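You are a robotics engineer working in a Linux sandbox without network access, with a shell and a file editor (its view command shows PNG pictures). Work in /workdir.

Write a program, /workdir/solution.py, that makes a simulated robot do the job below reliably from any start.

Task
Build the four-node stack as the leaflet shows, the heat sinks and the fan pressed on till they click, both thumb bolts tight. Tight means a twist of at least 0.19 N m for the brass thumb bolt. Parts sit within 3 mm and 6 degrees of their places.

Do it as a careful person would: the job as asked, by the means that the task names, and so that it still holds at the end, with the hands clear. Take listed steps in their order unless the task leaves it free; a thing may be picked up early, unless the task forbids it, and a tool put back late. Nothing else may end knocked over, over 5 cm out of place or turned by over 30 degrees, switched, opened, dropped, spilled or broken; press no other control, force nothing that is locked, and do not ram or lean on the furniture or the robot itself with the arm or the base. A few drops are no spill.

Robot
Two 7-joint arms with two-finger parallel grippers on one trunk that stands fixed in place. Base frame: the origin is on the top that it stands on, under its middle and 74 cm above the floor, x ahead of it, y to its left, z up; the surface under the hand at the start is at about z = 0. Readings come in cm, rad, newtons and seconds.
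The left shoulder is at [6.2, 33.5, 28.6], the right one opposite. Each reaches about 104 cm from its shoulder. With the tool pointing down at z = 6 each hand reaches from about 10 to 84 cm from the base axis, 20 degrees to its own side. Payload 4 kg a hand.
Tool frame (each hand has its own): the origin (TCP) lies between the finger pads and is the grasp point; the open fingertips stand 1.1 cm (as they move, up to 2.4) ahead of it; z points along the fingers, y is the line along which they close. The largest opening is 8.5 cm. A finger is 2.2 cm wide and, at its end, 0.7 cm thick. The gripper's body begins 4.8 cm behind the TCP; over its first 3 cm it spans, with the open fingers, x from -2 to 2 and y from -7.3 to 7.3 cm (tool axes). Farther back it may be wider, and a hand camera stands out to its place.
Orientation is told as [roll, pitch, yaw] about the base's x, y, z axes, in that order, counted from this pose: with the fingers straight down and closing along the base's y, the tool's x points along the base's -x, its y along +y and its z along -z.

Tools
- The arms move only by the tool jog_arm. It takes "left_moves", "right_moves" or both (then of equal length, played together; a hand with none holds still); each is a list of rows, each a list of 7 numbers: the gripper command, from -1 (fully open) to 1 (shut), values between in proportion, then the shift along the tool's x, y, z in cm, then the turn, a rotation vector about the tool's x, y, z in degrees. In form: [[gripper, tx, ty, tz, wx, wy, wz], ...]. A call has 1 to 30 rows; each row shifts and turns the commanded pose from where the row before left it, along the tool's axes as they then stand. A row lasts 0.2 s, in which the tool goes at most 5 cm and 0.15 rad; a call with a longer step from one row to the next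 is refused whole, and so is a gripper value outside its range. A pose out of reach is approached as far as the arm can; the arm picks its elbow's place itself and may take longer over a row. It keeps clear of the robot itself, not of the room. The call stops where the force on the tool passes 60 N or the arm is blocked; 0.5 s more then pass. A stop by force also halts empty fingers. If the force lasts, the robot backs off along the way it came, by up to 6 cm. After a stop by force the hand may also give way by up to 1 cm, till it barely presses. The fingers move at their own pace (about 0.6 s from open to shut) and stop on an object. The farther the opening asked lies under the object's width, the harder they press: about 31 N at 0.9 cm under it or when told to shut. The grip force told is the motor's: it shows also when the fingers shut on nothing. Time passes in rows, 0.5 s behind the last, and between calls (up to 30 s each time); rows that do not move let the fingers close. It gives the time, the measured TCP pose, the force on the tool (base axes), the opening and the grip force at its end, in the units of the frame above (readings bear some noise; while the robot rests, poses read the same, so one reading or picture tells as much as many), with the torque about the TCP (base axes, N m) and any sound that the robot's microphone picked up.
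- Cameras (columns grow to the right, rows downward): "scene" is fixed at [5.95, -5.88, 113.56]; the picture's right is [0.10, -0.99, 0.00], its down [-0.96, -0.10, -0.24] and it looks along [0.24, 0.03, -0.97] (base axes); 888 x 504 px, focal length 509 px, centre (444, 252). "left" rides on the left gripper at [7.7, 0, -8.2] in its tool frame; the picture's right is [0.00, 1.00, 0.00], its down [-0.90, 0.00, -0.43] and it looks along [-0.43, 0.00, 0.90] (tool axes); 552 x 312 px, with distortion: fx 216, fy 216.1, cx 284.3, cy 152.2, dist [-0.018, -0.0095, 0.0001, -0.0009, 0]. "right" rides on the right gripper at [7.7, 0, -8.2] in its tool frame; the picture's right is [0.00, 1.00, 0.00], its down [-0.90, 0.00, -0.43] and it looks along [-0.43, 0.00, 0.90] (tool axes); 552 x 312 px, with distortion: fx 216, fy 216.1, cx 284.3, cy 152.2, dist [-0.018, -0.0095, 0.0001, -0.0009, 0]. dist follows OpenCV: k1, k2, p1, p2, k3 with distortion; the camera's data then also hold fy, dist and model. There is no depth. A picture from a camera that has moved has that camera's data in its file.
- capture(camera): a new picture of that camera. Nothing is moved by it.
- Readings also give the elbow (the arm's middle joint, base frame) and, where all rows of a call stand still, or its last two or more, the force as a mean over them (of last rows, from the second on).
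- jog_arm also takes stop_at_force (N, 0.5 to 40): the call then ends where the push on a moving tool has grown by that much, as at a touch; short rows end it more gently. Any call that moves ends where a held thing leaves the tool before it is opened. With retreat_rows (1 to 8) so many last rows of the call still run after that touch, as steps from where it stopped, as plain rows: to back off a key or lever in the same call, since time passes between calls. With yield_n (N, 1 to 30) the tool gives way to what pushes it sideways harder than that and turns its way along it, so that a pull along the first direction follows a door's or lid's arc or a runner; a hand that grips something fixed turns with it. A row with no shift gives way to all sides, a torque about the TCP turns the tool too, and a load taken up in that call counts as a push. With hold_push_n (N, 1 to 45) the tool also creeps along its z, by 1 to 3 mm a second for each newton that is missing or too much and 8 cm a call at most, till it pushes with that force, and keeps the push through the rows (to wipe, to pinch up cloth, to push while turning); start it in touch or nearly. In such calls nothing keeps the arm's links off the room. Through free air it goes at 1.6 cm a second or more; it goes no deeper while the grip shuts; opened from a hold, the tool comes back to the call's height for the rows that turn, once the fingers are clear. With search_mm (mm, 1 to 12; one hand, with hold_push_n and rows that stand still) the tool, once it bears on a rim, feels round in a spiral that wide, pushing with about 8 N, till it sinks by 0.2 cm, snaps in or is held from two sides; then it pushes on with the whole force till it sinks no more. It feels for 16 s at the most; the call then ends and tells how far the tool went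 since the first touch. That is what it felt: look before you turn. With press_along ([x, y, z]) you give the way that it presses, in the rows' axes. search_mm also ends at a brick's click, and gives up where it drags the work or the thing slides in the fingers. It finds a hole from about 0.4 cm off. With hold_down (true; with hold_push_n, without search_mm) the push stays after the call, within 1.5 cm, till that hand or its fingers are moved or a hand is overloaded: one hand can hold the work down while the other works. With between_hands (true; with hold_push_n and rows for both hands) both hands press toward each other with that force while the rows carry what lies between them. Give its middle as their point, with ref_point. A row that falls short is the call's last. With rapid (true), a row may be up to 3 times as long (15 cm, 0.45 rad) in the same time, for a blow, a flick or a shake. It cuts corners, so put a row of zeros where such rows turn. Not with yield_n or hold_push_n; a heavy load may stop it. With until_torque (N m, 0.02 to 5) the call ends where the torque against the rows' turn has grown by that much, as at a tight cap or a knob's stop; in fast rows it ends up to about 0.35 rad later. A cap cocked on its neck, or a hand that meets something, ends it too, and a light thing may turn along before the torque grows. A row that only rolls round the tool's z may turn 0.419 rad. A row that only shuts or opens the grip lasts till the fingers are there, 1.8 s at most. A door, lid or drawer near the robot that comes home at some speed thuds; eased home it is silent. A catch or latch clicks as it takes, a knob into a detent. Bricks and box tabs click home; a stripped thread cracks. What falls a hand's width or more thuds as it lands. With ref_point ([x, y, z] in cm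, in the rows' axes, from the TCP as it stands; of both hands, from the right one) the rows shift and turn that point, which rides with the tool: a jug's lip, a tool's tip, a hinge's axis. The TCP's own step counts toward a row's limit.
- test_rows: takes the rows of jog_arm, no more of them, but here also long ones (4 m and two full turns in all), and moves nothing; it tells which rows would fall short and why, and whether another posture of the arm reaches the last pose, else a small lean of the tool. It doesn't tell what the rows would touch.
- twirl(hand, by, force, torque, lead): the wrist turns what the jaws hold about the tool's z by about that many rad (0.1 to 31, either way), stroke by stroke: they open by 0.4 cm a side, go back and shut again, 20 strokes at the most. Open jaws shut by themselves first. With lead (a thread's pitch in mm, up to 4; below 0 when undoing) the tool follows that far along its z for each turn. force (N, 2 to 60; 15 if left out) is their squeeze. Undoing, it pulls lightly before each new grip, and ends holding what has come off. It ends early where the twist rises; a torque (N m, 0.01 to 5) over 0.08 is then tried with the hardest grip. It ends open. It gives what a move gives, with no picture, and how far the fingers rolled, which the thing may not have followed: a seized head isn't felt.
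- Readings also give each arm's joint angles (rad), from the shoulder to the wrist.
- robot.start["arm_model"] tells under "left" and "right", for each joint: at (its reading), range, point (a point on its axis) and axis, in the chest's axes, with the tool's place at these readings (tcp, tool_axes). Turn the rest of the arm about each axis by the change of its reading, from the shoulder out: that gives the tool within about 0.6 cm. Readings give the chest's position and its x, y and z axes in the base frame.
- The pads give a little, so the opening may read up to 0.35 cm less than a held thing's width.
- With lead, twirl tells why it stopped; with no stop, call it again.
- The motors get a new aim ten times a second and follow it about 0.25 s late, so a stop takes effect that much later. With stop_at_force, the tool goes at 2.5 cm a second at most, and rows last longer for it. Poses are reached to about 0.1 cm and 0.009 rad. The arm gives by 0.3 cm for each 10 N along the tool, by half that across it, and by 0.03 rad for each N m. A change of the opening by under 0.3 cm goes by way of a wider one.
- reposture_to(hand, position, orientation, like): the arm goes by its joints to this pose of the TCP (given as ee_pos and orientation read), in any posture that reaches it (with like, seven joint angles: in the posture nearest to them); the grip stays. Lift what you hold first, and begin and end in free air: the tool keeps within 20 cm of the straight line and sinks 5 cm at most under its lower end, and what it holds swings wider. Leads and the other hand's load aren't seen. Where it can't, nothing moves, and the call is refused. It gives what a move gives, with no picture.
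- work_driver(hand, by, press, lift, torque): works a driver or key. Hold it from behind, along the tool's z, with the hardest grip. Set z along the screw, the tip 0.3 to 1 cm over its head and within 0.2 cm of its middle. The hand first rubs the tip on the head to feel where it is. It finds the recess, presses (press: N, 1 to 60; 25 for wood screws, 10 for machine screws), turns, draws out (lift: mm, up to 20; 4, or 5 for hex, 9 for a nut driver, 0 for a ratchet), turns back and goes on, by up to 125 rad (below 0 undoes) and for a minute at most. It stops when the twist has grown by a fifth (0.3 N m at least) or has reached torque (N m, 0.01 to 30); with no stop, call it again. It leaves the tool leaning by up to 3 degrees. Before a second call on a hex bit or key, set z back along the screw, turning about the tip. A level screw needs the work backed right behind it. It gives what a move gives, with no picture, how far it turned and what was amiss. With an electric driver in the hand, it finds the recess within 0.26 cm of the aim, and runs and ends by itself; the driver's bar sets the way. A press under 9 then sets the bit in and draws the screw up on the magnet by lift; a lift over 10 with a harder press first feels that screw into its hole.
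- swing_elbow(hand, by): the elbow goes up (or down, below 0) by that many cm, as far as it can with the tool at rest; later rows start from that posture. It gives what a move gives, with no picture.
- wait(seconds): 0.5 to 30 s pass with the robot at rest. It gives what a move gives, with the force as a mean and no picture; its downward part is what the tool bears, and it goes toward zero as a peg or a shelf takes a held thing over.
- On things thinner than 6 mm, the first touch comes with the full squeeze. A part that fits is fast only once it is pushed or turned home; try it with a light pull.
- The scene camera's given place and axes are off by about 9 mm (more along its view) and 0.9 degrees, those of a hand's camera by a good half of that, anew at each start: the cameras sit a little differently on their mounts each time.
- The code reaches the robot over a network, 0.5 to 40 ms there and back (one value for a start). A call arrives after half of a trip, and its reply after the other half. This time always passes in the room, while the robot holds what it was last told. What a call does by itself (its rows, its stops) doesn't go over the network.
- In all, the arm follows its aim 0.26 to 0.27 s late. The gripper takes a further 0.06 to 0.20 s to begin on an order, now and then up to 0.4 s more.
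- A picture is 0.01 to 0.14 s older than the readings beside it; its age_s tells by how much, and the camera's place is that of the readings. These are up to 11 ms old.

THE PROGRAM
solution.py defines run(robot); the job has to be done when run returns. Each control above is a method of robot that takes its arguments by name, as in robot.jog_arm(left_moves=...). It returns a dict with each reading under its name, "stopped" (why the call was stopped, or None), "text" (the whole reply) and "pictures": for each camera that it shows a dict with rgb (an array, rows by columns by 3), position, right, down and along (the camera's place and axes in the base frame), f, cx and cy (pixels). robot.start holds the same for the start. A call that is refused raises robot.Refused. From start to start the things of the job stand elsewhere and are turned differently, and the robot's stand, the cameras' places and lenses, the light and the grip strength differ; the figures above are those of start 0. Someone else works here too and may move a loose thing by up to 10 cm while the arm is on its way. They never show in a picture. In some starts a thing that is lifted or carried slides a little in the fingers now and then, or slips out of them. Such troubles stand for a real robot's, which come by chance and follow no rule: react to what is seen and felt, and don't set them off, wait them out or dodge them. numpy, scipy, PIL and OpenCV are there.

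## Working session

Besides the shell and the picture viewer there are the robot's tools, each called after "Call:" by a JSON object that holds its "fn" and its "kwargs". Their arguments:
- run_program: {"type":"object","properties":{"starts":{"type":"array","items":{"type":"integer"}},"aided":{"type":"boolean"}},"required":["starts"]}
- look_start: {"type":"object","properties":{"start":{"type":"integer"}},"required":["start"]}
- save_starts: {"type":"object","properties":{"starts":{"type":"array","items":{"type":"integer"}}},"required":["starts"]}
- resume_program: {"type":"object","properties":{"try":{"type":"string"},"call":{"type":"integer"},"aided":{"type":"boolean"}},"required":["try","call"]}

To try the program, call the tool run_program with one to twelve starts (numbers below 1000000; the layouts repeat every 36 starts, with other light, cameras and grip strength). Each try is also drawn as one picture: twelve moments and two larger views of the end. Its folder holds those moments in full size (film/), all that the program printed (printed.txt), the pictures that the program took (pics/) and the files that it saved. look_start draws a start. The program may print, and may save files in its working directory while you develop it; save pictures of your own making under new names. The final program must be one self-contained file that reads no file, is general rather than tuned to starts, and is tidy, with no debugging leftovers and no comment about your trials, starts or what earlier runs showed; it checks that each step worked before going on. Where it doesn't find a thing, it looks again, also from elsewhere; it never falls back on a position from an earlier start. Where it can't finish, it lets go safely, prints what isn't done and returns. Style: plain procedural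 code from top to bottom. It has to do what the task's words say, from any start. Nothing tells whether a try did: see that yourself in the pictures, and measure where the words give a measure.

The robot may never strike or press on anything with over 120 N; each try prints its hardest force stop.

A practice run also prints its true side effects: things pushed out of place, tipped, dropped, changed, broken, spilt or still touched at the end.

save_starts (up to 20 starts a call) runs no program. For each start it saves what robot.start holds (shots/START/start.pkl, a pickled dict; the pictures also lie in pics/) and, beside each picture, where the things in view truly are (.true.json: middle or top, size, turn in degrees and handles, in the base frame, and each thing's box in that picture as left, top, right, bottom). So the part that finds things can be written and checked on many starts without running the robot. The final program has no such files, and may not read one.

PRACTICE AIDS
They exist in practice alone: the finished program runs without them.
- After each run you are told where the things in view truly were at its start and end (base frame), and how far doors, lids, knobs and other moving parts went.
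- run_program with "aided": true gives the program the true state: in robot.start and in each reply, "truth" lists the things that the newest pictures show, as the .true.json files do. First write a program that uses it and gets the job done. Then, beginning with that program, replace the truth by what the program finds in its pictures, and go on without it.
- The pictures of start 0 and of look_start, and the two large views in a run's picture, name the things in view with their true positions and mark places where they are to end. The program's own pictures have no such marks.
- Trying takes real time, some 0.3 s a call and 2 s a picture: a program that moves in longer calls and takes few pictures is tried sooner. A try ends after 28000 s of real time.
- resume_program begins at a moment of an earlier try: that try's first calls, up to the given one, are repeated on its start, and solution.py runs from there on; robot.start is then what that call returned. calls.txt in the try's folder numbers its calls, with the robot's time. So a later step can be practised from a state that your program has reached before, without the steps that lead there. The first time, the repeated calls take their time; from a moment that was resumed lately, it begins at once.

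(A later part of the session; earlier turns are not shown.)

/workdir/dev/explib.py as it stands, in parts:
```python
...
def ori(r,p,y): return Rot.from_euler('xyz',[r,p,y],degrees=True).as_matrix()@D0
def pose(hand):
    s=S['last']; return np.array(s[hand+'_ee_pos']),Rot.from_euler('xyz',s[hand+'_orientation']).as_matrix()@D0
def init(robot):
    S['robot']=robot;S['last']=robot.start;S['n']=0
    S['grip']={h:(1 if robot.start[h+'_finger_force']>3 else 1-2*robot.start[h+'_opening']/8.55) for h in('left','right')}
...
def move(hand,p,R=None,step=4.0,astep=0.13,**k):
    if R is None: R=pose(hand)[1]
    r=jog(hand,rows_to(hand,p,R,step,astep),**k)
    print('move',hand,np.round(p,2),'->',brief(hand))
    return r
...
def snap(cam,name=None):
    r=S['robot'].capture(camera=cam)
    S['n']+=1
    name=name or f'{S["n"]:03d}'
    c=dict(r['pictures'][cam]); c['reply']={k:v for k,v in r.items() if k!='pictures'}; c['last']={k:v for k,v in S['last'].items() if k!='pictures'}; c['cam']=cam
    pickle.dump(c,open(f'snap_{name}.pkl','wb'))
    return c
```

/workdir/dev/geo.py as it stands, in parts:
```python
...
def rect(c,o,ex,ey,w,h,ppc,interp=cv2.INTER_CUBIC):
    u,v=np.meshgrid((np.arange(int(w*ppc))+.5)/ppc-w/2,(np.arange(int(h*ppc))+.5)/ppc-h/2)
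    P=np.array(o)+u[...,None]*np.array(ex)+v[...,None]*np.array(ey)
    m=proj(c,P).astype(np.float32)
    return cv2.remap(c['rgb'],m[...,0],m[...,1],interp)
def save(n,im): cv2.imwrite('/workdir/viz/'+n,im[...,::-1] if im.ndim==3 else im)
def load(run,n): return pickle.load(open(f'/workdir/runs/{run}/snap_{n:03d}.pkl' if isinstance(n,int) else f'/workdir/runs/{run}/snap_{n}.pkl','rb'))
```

View /workdir/viz/leaf.png

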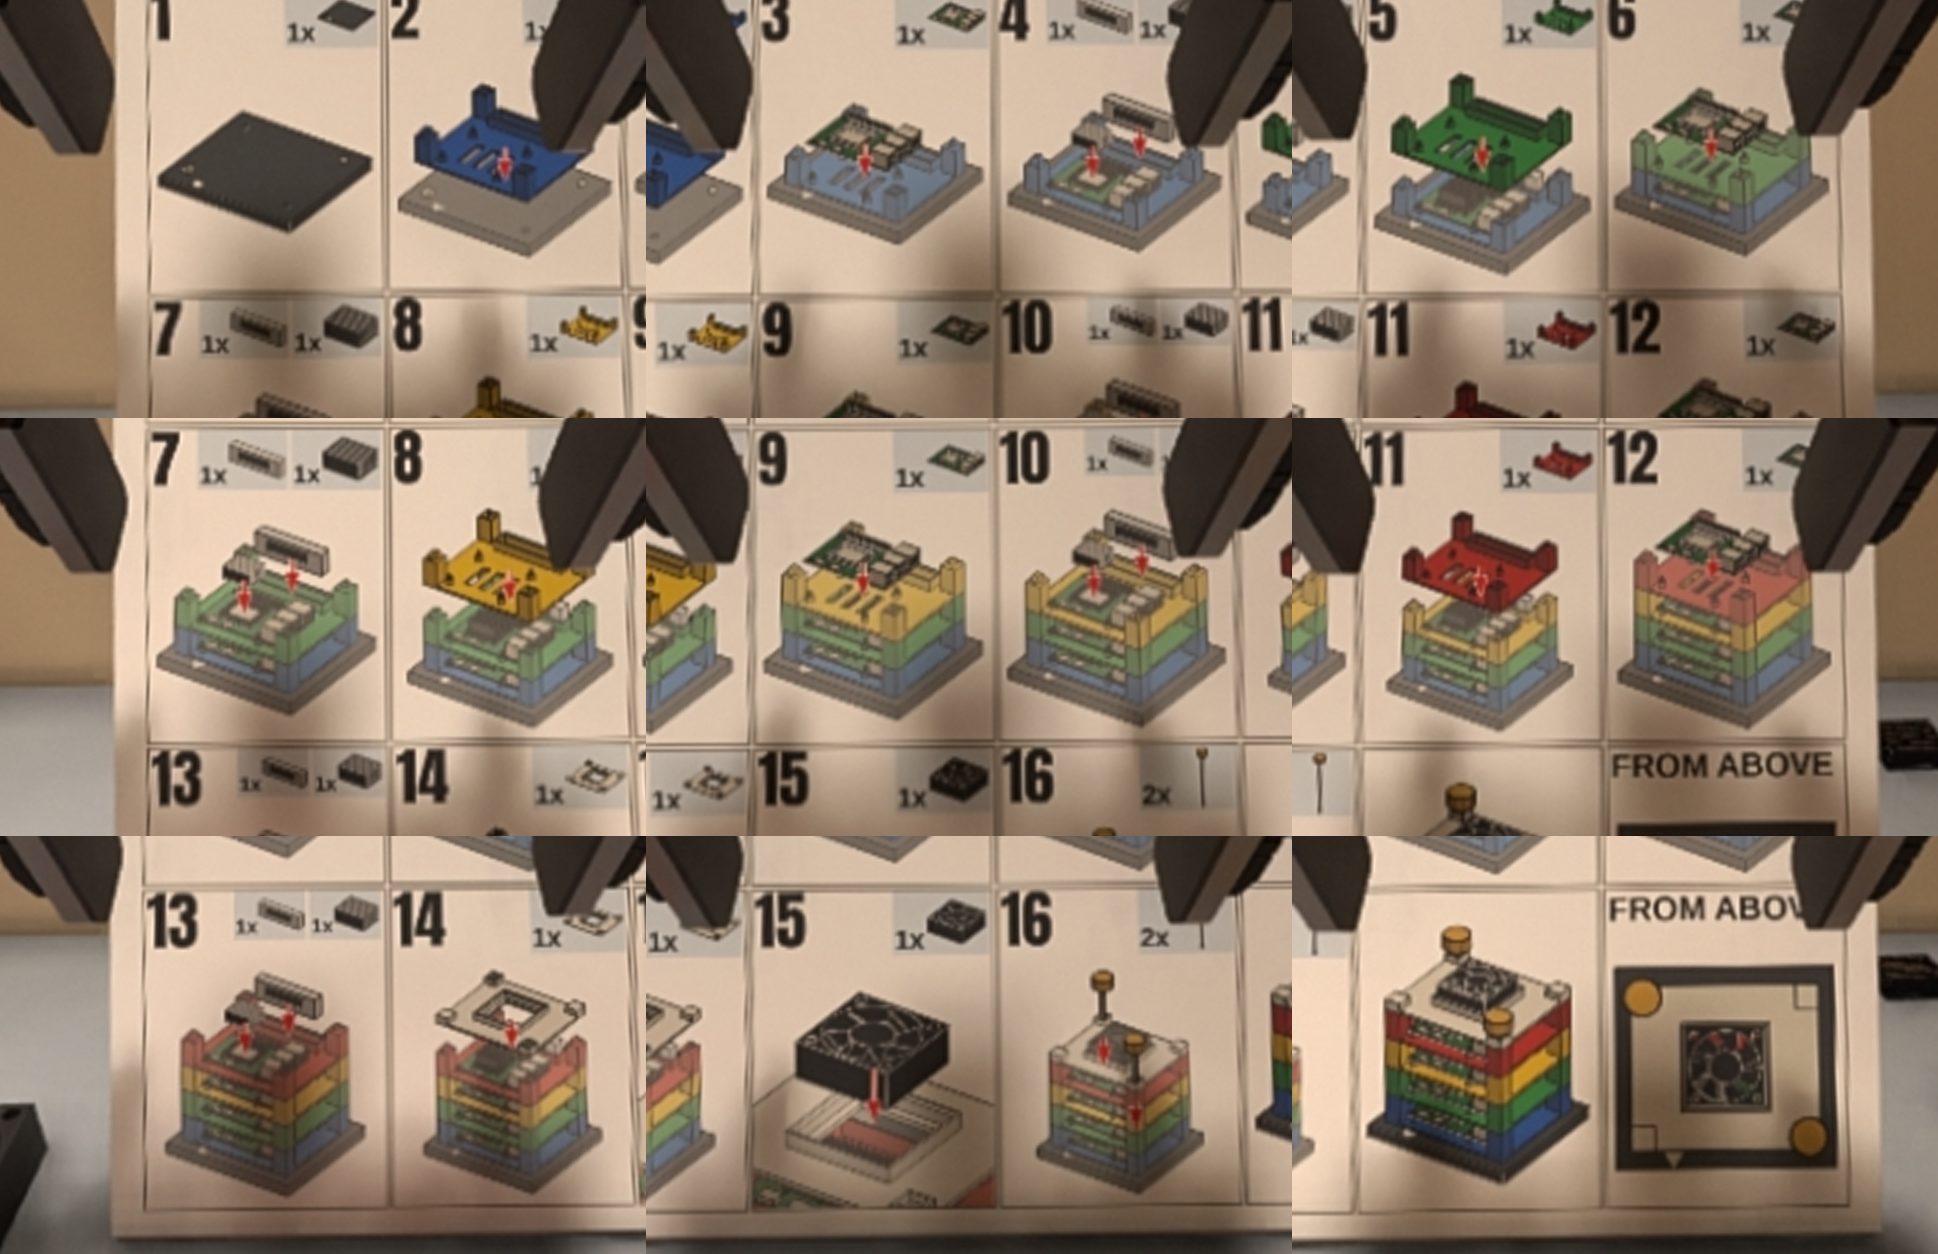

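```bash
cd /workdir && python3 -c "
import sys; sys.path.insert(0,'dev')
from geo import *
from scipy.spatial.transform import Rotation as Rot
np.set_printoptions(precision=3,suppress=True,linewidth=200)
print(set(tuple(t['name'] for t in json.load(open(f'shots/{s}/pics/000_scene.true.json'))['things'] if 'deck' in t['name']) for s in range(36)))
D0=np.diag([-1.,1,-1])
am=pickle.load(open('shots/0/start.pkl','rb'))['arm_model']
def fk(m,q):
    R=np.array(m['tool_axes']).T;p=np.array(m['tcp'])
    for i in range(6,-1,-1):
        a=np.array(m['axis'][i]);Q=Rot.from_rotvec(a/np.linalg.norm(a)*(q[i]-m['at'][i])).as_matrix();o=np.array(m['point'][i])
        p=o+Q@(p-o);R=Q@R
    return p+[0,0,28.58],R
def show(l,c,h):
    R=Rot.from_euler('xyz',l[h+'_orientation']).as_matrix()@D0;p=np.array(l[h+'_ee_pos'])
    C=np.array([c['right'],c['down'],c['along']]).T
    pf,Rf=fk(am[h],l[h+'_joint angles'])
    print(h,R.T@(c['position']-p),Rot.from_matrix(R.T@C).as_euler('xyz',degrees=True),'fk',pf-p,np.degrees(Rot.from_matrix(R.T@Rf).as_rotvec()),c['age_s'],c['f'],c['cx'],c['dist'])
for i in range(1,11):
    c=load('004_start0',i);show(c['last'],c,'left')
for s in range(8):
    l=pickle.load(open(f'shots/{s}/start.pkl','rb'))
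    for h in ('left','right'): show(l,l['pictures'][h],h)
ims=[cv2.imread(f'shots/{s}/pics/000_left.png')[::-1,::-1][:,70:480] for s in range(36)]
cv2.imwrite('viz/l.jpg',cv2.resize(np.vstack([np.hstack(ims[i*6:i*6+6]) for i in range(6)]),None,fx=.75,fy=.75,interpolation=cv2.INTER_AREA))
"
```

```text
{('blue deck', 'green deck', 'yellow deck', 'red deck')}
left [ 7.684  0.019 -8.154] [-25.498   0.06   90.066] fk [-0.021  0.017 -0.028] [-0.03   0.059  0.018] 0.023 216.0 284.3 [-0.018 -0.009  0.    -0.001  0.   ]
left [ 7.599  0.054 -8.136] [-25.535   0.036  90.094] fk [ 0.011  0.01  -0.012] [0.002 0.041 0.133] 0.022 216.0 284.3 [-0.018 -0.009  0.    -0.001  0.   ]
left [ 7.727  0.006 -8.128] [-25.513  -0.071  90.163] fk [0.005 0.028 0.017] [ 0.017 -0.052  0.063] 0.022 216.0 284.3 [-0.018 -0.009  0.    -0.001  0.   ]
left [ 7.709 -0.002 -8.138] [-25.566  -0.061  90.078] fk [-0.028  0.022 -0.057] [-0.005  0.031  0.066] 0.045 216.0 284.3 [-0.018 -0.009  0.    -0.001  0.   ]
left [ 7.673  0.03  -8.142] [-25.539  -0.067  90.134] fk [-0.002 -0.06   0.011] [ 0.12  -0.029  0.12 ] 0.024 216.0 284.3 [-0.018 -0.009  0.    -0.001  0.   ]
left [ 7.717  0.005 -8.145] [-25.562   0.034  90.087] fk [-0.055  0.061 -0.068] [-0.143  0.048  0.011] 0.027 216.0 284.3 [-0.018 -0.009  0.    -0.001  0.   ]
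left [ 7.69  -0.004 -8.15 ] [-25.505  -0.02   90.039] fk [ 0.031  0.069 -0.024] [-0.086 -0.016  0.031] 0.027 216.0 284.3 [-0.018 -0.009  0.    -0.001  0.   ]
left [ 7.681  0.038 -8.115] [-25.485   0.017  90.059] fk [ 0.044  0.064 -0.004] [-0.062  0.025 -0.001] 0.026 216.0 284.3 [-0.018 -0.009  0.    -0.001  0.   ]
left [ 7.696 -0.026 -8.121] [-25.504   0.033  90.037] fk [-0.025 -0.041  0.013] [0.028 0.025 0.007] 0.029 216.0 284.3 [-0.018 -0.009  0.    -0.001  0.   ]
left [ 7.739  0.047 -8.139] [-25.552  -0.057  90.123] fk [0.051 0.004 0.095] [ 0.048 -0.107  0.04 ] 0.029 216.0 284.3 [-0.018 -0.009  0.    -0.001  0.   ]
left [ 7.68  0.   -8.13] [-25.512   0.029  90.09 ] fk [0.02  0.042 0.031] [-0.022 -0.029  0.016] 0.05 216.0 284.3 [-0.018 -0.009  0.    -0.001  0.   ]
right [ 7.64  0.08 -8.08] [-25.473   0.056  90.078] fk [0.003 0.019 0.023] [-0.085  0.044  0.047] 0.039 216.0 284.3 [-0.018 -0.009  0.    -0.001  0.   ]
left [ 7.69   0.015 -8.12 ] [-25.468  -0.066  90.048] fk [-0.007 -0.055 -0.013] [-0.016 -0.008  0.151] 0.036 216.0 284.3 [-0.018 -0.009  0.    -0.001  0.   ]
right [ 7.71   0.055 -8.1  ] [-25.417   0.001  89.975] fk [-0.036  0.057 -0.013] [-0.031  0.058 -0.13 ] 0.028 216.0 284.3 [-0.018 -0.009  0.    -0.001  0.   ]
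left [ 7.7   0.   -8.15] [-25.543  -0.005  89.974] fk [-0.038  0.021 -0.032] [-0.033  0.11   0.022] 0.022 216.0 284.3 [-0.018 -0.009  0.    -0.001  0.   ]
right [ 7.69  0.01 -8.08] [-25.53   -0.002  89.949] fk [-0.009  0.028 -0.039] [-0.138 -0.01   0.024] 0.044 216.0 284.3 [-0.018 -0.009  0.    -0.001  0.   ]
left [ 7.7  -0.01 -8.15] [-25.417  -0.076  89.894] fk [ 0.047 -0.008 -0.04 ] [-0.024 -0.019 -0.038] 0.039 216.0 284.3 [-0.018 -0.009  0.    -0.001  0.   ]
right [ 7.76  0.   -8.08] [-25.371  -0.095  89.937] fk [ 0.012 -0.053  0.017] [ 0.027  0.034 -0.041] 0.051 216.0 284.3 [-0.018 -0.009  0.    -0.001  0.   ]
left [ 7.68  0.   -8.13] [-25.584   0.025  89.965] fk [ 0.024 -0.021  0.044] [ 0.036 -0.079 -0.004] 0.037 216.0 284.3 [-0.018 -0.009  0.    -0.001  0.   ]
right [ 7.64  0.06 -8.04] [-25.599   0.052  89.952] fk [-0.     0.028  0.006] [-0.057 -0.013 -0.05 ] 0.049 216.0 284.3 [-0.018 -0.009  0.    -0.001  0.   ]
left [ 7.68 -0.02 -8.12] [-25.468   0.045  89.972] fk [-0.051 -0.06  -0.07 ] [-0.029  0.085  0.05 ] 0.138 216.0 284.3 [-0.018 -0.009  0.    -0.001  0.   ]
right [ 7.694 -0.005 -8.075] [-25.415   0.048  90.035] fk [0.01  0.008 0.015] [-0.106  0.062  0.094] 0.121 216.0 284.3 [-0.018 -0.009  0.    -0.001  0.   ]
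left [ 7.68  0.01 -8.15] [-25.504   0.045  89.972] fk [ 0.015 -0.032  0.062] [ 0.104 -0.025  0.003] 0.03 216.0 284.3 [-0.018 -0.009  0.    -0.001  0.   ]
right [ 7.71  0.02 -8.08] [-25.491   0.09   89.971] fk [-0.011 -0.062  0.031] [-0.002 -0.026  0.021] 0.05 216.0 284.3 [-0.018 -0.009  0.    -0.001  0.   ]
left [ 7.68 -0.03 -8.12] [-25.499   0.005  90.011] fk [ 0.003  0.035 -0.058] [-0.032  0.1   -0.029] 0.023 216.0 284.3 [-0.018 -0.009  0.    -0.001  0.   ]
right [ 7.62 -0.01 -8.08] [-25.512   0.036  90.027] fk [ 0.059 -0.021  0.012] [ 0.065 -0.031 -0.004] 0.045 216.0 284.3 [-0.018 -0.009  0.    -0.001  0.   ]
```

View /workdir/viz/l.jpg

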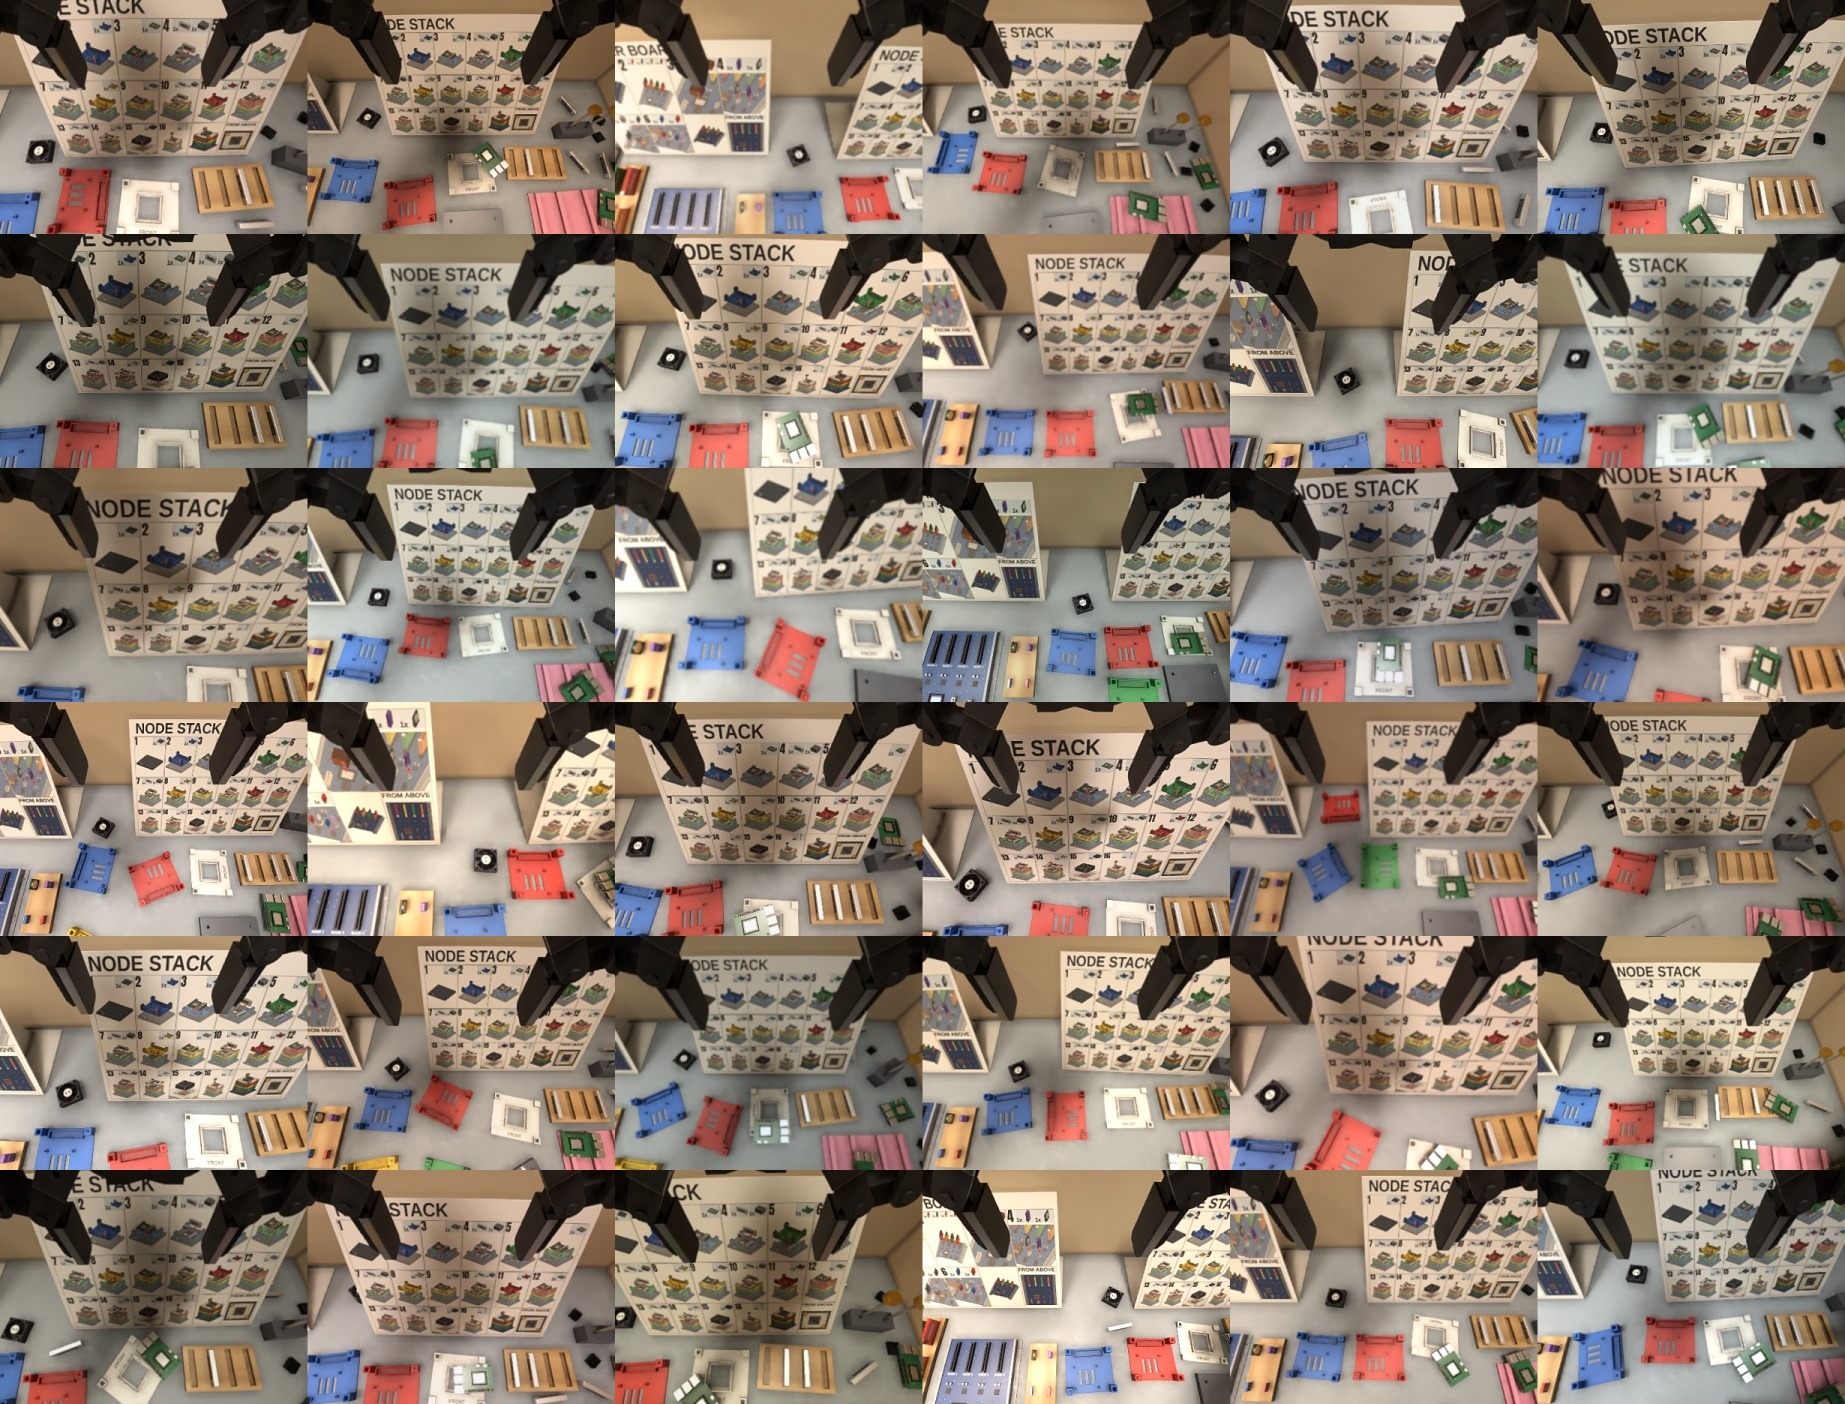

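```bash
cd /workdir && sed -i "s/^S={}/S={}\n_print=print\ndef print(*a):\n    with open('log.txt','a') as f: _print(*a,file=f)/" dev/explib.py && cat > dev/e2.py <<'E'
def view(hand,name,t,yaw,h,off=3.0,lean=0):
    R=ori(0,lean,yaw)
    p=np.array(t,float)-R[:,0]*off-R[:,2]*h
    return p,R
def tour(hand,name,t,h,yaws,off=3.0,lean=0,hi=14):
    p,R=view(hand,name,t,yaws[0],h,off,lean)
    p0,R0=pose(hand)
    if p0[2]<hi-1: move(hand,[p0[0],p0[1],hi])
    move(hand,[p[0],p[1],max(hi,p[2])],R)
    for y in yaws:
        p,R=view(hand,name,t,y,h,off,lean)
        move(hand,p,R)
        snap(hand,f'{name}_{y}_{lean}')
def run(robot):
    init(robot)
    t0=time.time()
    move('left',[42,3,28])
    move('left',[30,0,18])
    A=[0,90,180,260];B=A[::-1]
    tour('left','base',[25.5,-1.1,1.2],6,A,off=2)
    tour('left','board',[31.5,-19.3,2.4],3.5,[233,143,53,-37],off=2.5,hi=10)
    tour('left','boardl',[31.5,-19.3,2.4],4.5,[-37,53,143],off=0,lean=-28,hi=10)
    tour('left','drive',[34,11.9,1.1],4.6,[250,161,71,-19],off=2,hi=10)
    tour('left','drivel',[34,11.9,1.1],6,[-19,71,161],off=0,lean=-25,hi=10)
    tour('left','roof',[43.9,1,0.6],6,B,off=2,hi=10)
    tour('left','deck',[45.6,14.6,1],6,A,off=2,hi=10)
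    tour('left','deckl',[45.6,14.6,1],7,[90,45,0,-45],off=1,lean=-25,hi=10)
    tour('left','fan',[55,29,1],4,[-45,0],off=2,hi=10)
    tour('left','fanl',[55,29,1],6,[0,-45],off=0,lean=-25,hi=10)
    tour('left','roofl',[43.9,1,0.6],7,[-45,0,45],off=1,lean=-28,hi=14)
    tour('left','basel',[25.5,-1.1,1.2],7,[90,180,225],off=1,lean=-28,hi=10)
    move('left',[35,20,30],ori(0,0,120))
    move('right',[40,-28,30],ori(0,0,0));snap('right','r0')
    move('right',[52,-30,24],ori(0,0,-20));snap('right','r1')
    move('right',[52,-31,22],ori(0,0,-80));snap('right','r2')
    move('right',[44,-27,22],ori(0,-25,-40));snap('right','r3')
    move('right',[44,-27,12],ori(0,-25,-40));snap('right','r4')
    move('right',[43,-32,12],ori(0,-25,-10));snap('right','r5')
    move('right',[40,-28,30],ori(0,0,0))
    snap('scene','scene')
    print('real',time.time()-t0)
E
cat dev/explib.py dev/e2.py > solution.py
```

```text
(no output)
```

Call:
{"fn": "run_program", "kwargs": {"starts": [0]}}

```text
start 0: the program ran to its end; ended at 144 s after 120 calls; force stops 0; side effects: none; picture: runs/005_start0/film.png
truly, at the start (base frame, cm): stack base middle [25.5, -1.1, 1.0], turned -4.0 degrees; blue deck middle [41.5, 30.1, 1.7], turned -88.0 degrees; node board middle [16.6, -17.8, 0.8], turned -35.0 degrees; silver drive middle [34.0, 11.9, 1.1], turned 71.0 degrees; green deck middle [16.3, 16.5, 1.7], turned -101.0 degrees; node board middle [22.5, -35.2, 2.2], turned 114.0 degrees; silver drive middle [40.6, -19.6, 1.1], turned -90.0 degrees; yellow deck middle [26.5, 31.4, 1.7], turned -90.0 degrees; node board middle [34.2, -39.3, 0.8], turned -12.0 degrees; silver drive middle [47.7, -18.6, 1.6], turned 3.0 degrees; red deck middle [45.6, 14.6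, 1.7], turned 179.0 degrees; node board middle [31.5, -19.3, 2.4], turned -37.0 degrees; silver drive middle [46.0, -35.3, 1.1], turned -102.0 degrees; white roof middle [43.9, 1.0, 0.6], turned -94.0 degrees; black heat sink middle [59.8, -28.7, 0.7], turned 47.0 degrees; black heat sink middle [68.5, -29.0, 0.7], turned -88.0 degrees
truly, at the end (base frame, cm): stack base middle [25.5, -1.1, 1.0], turned -4.0 degrees; blue deck middle [41.5, 30.1, 1.7], turned -88.0 degrees; node board middle [16.6, -17.8, 0.8], turned -35.0 degrees; silver drive middle [34.0, 11.9, 1.1], turned 71.0 degrees; green deck middle [16.3, 16.5, 1.7], turned -101.0 degrees; node board middle [22.5, -35.2, 2.2], turned 114.0 degrees; silver drive middle [40.6, -19.6, 1.1], turned -90.0 degrees; yellow deck middle [26.5, 31.4, 1.7], turned -90.0 degrees; node board middle [34.2, -39.3, 0.8], turned -12.0 degrees; silver drive middle [47.7, -18.6, 1.6], turned 3.0 degrees; red deck middle [45.6, 14.6, 1.7], turned 179.0 degrees; node board middle [31.5, -19.3, 2.4], turned -37.0 degrees; silver drive middle [46.0, -35.3, 1.1], turned -102.0 degrees; white roof middle [43.9, 1.0, 0.6], turned -94.0 degrees; black heat sink middle [11.0, -26.9, 0.7], turned -96.0 degrees; black heat sink middle [59.8, -28.7, 0.7], turned 47.0 degrees
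```

```bash
cd /workdir; tail -1 runs/005_start0/log.txt; grep -v "None \[\"[a-z]* joints allow a turn about the tool's z of: [^\"]*\"\]$" runs/005_start0/log.txt | cut -c1-400 | head; python3 -c "
import sys,glob,os; sys.path.insert(0,'dev')
from geo import *
fs=sorted(glob.glob('runs/005_start0/snap_*.pkl'),key=lambda f:pickle.load(open(f,'rb'))['last']['time_s'])
ims=[]
for f in fs:
    c=pickle.load(open(f,'rb'))
    if c['cam']=='scene':continue
    im=cv2.resize(c['rgb'],(368,208),interpolation=cv2.INTER_AREA);cv2.putText(im,os.path.basename(f)[5:-4],(3,200),0,.5,(255,255,0));ims.append(im)
while len(ims)%5: ims.append(ims[0]*0)
save('a.jpg',np.vstack([np.hstack(ims[i:i+5]) for i in range(0,len(ims),5)]))
"
```

```text
real 78.553218126297
move left [ 30.23 -20.99   6.37] -> t=36.3 [30.22, -20.88, 6.28] [-0.005, -0.484, 0.763] F[0.6, -0.5, -0.7] T[-0.01, 0.0, 0.01] o=8.52 g=0.0 q=[1.401, 1.086, 0.113, 0.963, 0.325, 1.356, 0.932] None ['left hand out of reach, approached as far as the arm can: row 13 (row 13: the arm would meet the other arm; short by 0.2 cm and 0.122 rad)', "left joints allow a turn about the tool's z of: [0.175, -4
move left [ 33.19 -20.57   6.37] -> t=37.1 [30.21, -20.89, 6.27] [-0.005, -0.485, 0.761] F[-0.3, 0.6, -0.2] T[0.01, -0.02, 0.03] o=8.52 g=0.1 q=[1.401, 1.086, 0.112, 0.963, 0.325, 1.356, 0.932] None ['left hand out of reach, approached as far as the arm can: row 1 (row 1: the arm would meet the other arm; short by 0.2 cm and 0.122 rad)', "left joints allow a turn about the tool's z of: [0.175, -4.
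move left [ 30.21 -20.89  10.  ] -> t=37.9 [30.21, -20.89, 6.28] [-0.005, -0.483, 0.761] F[-0.1, -0.7, -0.2] T[0.02, -0.01, -0.01] o=8.52 g=0.1 q=[1.401, 1.086, 0.112, 0.963, 0.325, 1.356, 0.932] None ['left hand out of reach, approached as far as the arm can: row 1 (row 1: the arm would meet the other arm; short by 3.9 cm and 0.0 rad)', "left joints allow a turn about the tool's z of: [0.175, -4.
move left [32.11 12.55  5.7 ] -> t=46.2 [33.05, 10.24, 5.65] [0.007, 0.007, -2.044] F[0.3, 0.8, -0.4] T[-0.01, 0.02, -0.01] o=8.52 g=0.1 q=[0.019, 1.747, -2.018, 2.129, 1.492, 2.049, 3.058] None ['left hand out of reach, approached as far as the arm can: row 2 (row 2: joint 6, 7 at its end (1 is at the shoulder); short by 0.2 cm and 0.14 rad)', "left joints allow a turn about the tool's z of: [0.0
move left [34.65 13.79  5.7 ] -> t=47.0 [32.93, 10.22, 5.75] [0.007, 0.007, -2.053] F[0.5, 0.9, 0.9] T[0.01, 0.04, -0.01] o=8.52 g=0.0 q=[0.023, 1.744, -2.018, 2.131, 1.487, 2.049, 3.061] None ['left hand out of reach, approached as far as the arm can: row 1 (row 1: joint 6, 7 at its end (1 is at the shoulder); short by 0.2 cm and 0.122 rad)', "left joints allow a turn about the tool's z of: [0.0,
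move left [31.6  12.73  6.54] -> t=53.5 [31.88, 12.68, 9.95] [-0.003, -0.414, -0.33] F[-0.2, 0.6, 0.3] T[-0.01, -0.03, 0.0] o=8.52 g=0.1 q=[-0.026, 1.19, -1.717, 2.527, 1.574, 1.578, 0.942] None ['left hand out of reach, approached as far as the arm can: row 1 (row 1: joint 4 at its end (1 is at the shoulder); short by 3.3 cm and 0.017 rad)', "left joints allow a turn about the tool's z of: [2.094
move right [ 52 -31  22] -> t=137.5 [51.96, -30.63, 22.93] [0.004, -0.004, -0.936] F[0.1, 0.2, -0.6] T[0.01, -0.04, 0.01] o=8.54 g=0.0 q=[-2.459, -1.285, -1.073, 1.553, -1.262, 2.047, -3.06] None ['right hand out of reach, approached as far as the arm can: row 6 (row 6: joint 6, 7 at its end (1 is at the shoulder); short by 0.2 cm and 0.105 rad)', "right joints allow a turn about the tool's z of: 
real 78.553218126297
```

View /workdir/viz/a.jpg

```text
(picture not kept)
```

```bash
cd /workdir && cat > dev/ba.py <<'E'
import sys,glob,os; sys.path.insert(0,'dev')
from geo import *
from scipy.spatial.transform import Rotation as Rot
from scipy.optimize import least_squares
np.set_printoptions(precision=3,suppress=True,linewidth=200)
def loadall(run,hand):
    out={}
    for f in glob.glob(f'runs/{run}/snap_*.pkl'):
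        c=pickle.load(open(f,'rb'))
        if c['cam']==hand: out[os.path.basename(f)[5:-4]]=c
    return dict(sorted(out.items(),key=lambda kv:kv[1]['last']['time_s']))
def corr(c,x):
    C=np.array([c['right'],c['down'],c['along']]).T
    d=dict(c);d['position']=c['position']+C@x[:3];C=C@Rot.from_rotvec(x[3:6]).as_matrix()
    d['right'],d['down'],d['along']=C.T
    if len(x)>6:
        d['f']=c['f']+x[6];d['fy']=c['fy']+x[6];d['cx']=c['cx']+x[7];d['cy']=c['cy']+x[8];d['dist']=c['dist']+[x[9],0,0,0,0]
    return d
def rays(c,uv):
    K=np.array([[c['f'],0,c['cx']],[0,c['fy'],c['cy']],[0,0,1.]])
    p=cv2.undistortPoints(uv.reshape(-1,1,2).astype(float),K,np.array(c['dist'],float))[:,0]
    r=p[:,:1]*c['right']+p[:,1:]*c['down']+c['along'];return r/np.linalg.norm(r,axis=1)[:,None]
def epi(a,b,ua,ub):
    ra,rb=rays(a,ua),rays(b,ub);t=b['position']-a['position']
    n=np.cross(ra,rb);nn=np.linalg.norm(n,axis=1)
    gap=n@t/nn
    sa=np.einsum('ij,ij->i',np.cross(t,rb),n)/nn**2;sb=np.einsum('ij,ij->i',np.cross(t,ra),n)/nn**2
    return gap/np.hypot(sa,sb)*216,a['position']+ra*sa[:,None],sa
if __name__=='__main__':
  for hand in ('left','right'):
    V=list(loadall(sys.argv[1],hand).values())
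    sift=cv2.SIFT_create(contrastThreshold=0.02,enable_precise_upscale=True)
    F=[]
    for c in V:
        k,d=sift.detectAndCompute(cv2.cvtColor(c['rgb'],cv2.COLOR_RGB2GRAY),None)
        ok=np.array([p.size<7 for p in k])
        F.append((np.array([p.pt for p in k])[ok],d[ok]))
    M=[]
    for i in range(len(V)):
        for j in range(i):
            if np.linalg.norm(V[i]['position']-V[j]['position'])<3: continue
            m=[a for a,b in cv2.BFMatcher().knnMatch(F[i][1],F[j][1],k=2) if a.distance<0.65*b.distance]
            if len(m)<5: continue
            ua=F[i][0][[a.queryIdx for a in m]];ub=F[j][0][[a.trainIdx for a in m]]
            e,P,s=epi(V[i],V[j],ua,ub);ok=(abs(e)<12)&(P[:,2]>-2)&(s>10)&(s<60)&(np.linalg.norm(ua-ub,axis=1)>3)
            if ok.sum()>4: M.append((i,j,ua[ok],ub[ok]))
    def res(x):
        W=[corr(c,x) for c in V]
        return np.concatenate([epi(W[i],W[j],a,b)[0] for i,j,a,b in M])
    for n in (10,6):
        x=np.zeros(n)
        for fs in (2,.3): 
            r=least_squares(res,x,loss='cauchy',f_scale=fs,x_scale='jac');x=r.x
        e=res(x);print(hand,len(e),x[:3],np.degrees(x[3:6]),x[6:],'med',np.median(abs(e)),np.median(abs(res(x*0))),'sd',np.sqrt(np.diag(np.linalg.inv(r.jac.T@r.jac)))*.25)
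    np.save(f'runs/{sys.argv[1]}/cal_{hand}.npy',x)
E
time python3 dev/ba.py 005_start0
```

```text
left 3954 [-0.15   0.038 -0.248] [ 0.841 -0.471  0.59 ] [ 0.467 -0.61  -0.527  0.   ] med 0.17642188707723155 1.0638277289256706 sd [0.004 0.005 0.012 0.001 0.    0.    0.165 0.073 0.138 0.   ]
left 3954 [-0.14   0.044 -0.196] [ 0.791 -0.376  0.561] [] med 0.18420911605425555 1.0638277289256706 sd [0.004 0.005 0.006 0.    0.    0.   ]
right 651 [-0.014 -0.327  0.623] [ 0.141  1.07  -0.209] [-0.474  2.848 -0.911 -0.001] med 0.11134990235252581 0.27881884396898454 sd [0.032 0.032 0.096 0.001 0.003 0.001 0.399 0.736 0.49  0.001]
right 651 [-0.086 -0.273  0.293] [-0.014  0.445 -0.046] [] med 0.11660638691933813 0.27881884396898454 sd [0.023 0.031 0.029 0.001 0.001 0.001]
real	0m10.660s
user	0m16.011s
sys	0m0.432s
```

```bash
cd /workdir && sed -i "s/        if c\['cam'\]==hand: out/        c['cx']-=.5;c['cy']-=.5\n        if c['cam']==hand: out/" dev/ba.py && python3 dev/ba.py 005_start0 | cut -c1-120 && cat > dev/meas.py <<'E'
from ba import *
def views(run):
    V={}
    for h in ('left','right'):
        if os.path.exists(f'runs/{run}/cal_{h}.npy'):
            x=np.load(f'runs/{run}/cal_{h}.npy');V.update({k:corr(c,x) for k,c in loadall(run,h).items()})
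    return V
def top(c,xy,yaw,z,w,h,ppc,gam=0.7,label=''):
    a=np.radians(yaw);ex=np.array([np.cos(a),np.sin(a),0]);ey=np.array([-np.sin(a),np.cos(a),0])
    return grid(rect(c,[xy[0],xy[1],z],ex,-ey,w,h,ppc),w,h,ppc,gam,label)
def grid(im,w,h,ppc,gam,label=''):
    im=(255*(im/255.)**gam).astype(np.uint8)
    for i in range(-int(w/2),int(w/2)+1):
        for j in range(-int(h/2),int(h/2)+1):
            cv2.circle(im,(int((i+w/2)*ppc),int((h/2-j)*ppc)),2 if (i or j) else 4,(0,255,255),-1)
    cv2.putText(im,label,(3,15),0,.5,(255,255,0))
    return im
E
python3 -c "
import sys; sys.path.insert(0,'dev')
from meas import *
V=views('005_start0')
r1=[top(V[k],(45.6,14.6),179,z,15,13,40,label=f'{k} z{z}') for k,z in (('deck_90_0',0.3),('deck_260_0',0.3),('deck_0_0',2.8))]
r2=[top(V['base_90_0'],(25.5,-1.1),-4,1.2,15,13,40),top(V['roof_0_0'],(43.9,1),-94,.3,15,13,40,1.2),top(V['roof_180_0'],(43.9,1),-94,1.1,15,13,40,1.2)]
save('a.jpg',np.vstack([np.hstack(r1),np.hstack(r2)]))
cr=lambda k,x,y,g=.6:(255*(cv2.resize(V[k]['rgb'][y:y+170,x:x+250][::-1,::-1],None,fx=3.6,fy=3.6,interpolation=cv2.INTER_CUBIC)/255.)**g).astype(np.uint8)
save('b.jpg',np.vstack([np.hstack([cr('deckl_0_-25',170,50),cr('drivel_161_-25',110,0)]),np.hstack([cr('roofl_0_-28',165,60,1),cr('basel_225_-28',160,20)])]))
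"
```

```text
left 3956 [-0.15   0.037 -0.249] [ 0.84  -0.47   0.589] [ 0.47  -0.106 -0.025  0.   ] med 0.17720350184256106 1.18593480
left 3956 [-0.154  0.042 -0.206] [ 0.872 -0.438  0.583] [] med 0.1786785845524846 1.1859348087353816 sd [0.004 0.005 0.0
right 651 [-0.014 -0.327  0.623] [ 0.141  1.07  -0.209] [-0.474  3.348 -0.411 -0.001] med 0.11135003137877512 0.27178755
right 651 [-0.076 -0.275  0.237] [ 0.06   0.312 -0.027] [] med 0.11910520276156515 0.27178755610803257 sd [0.023 0.03  0
```

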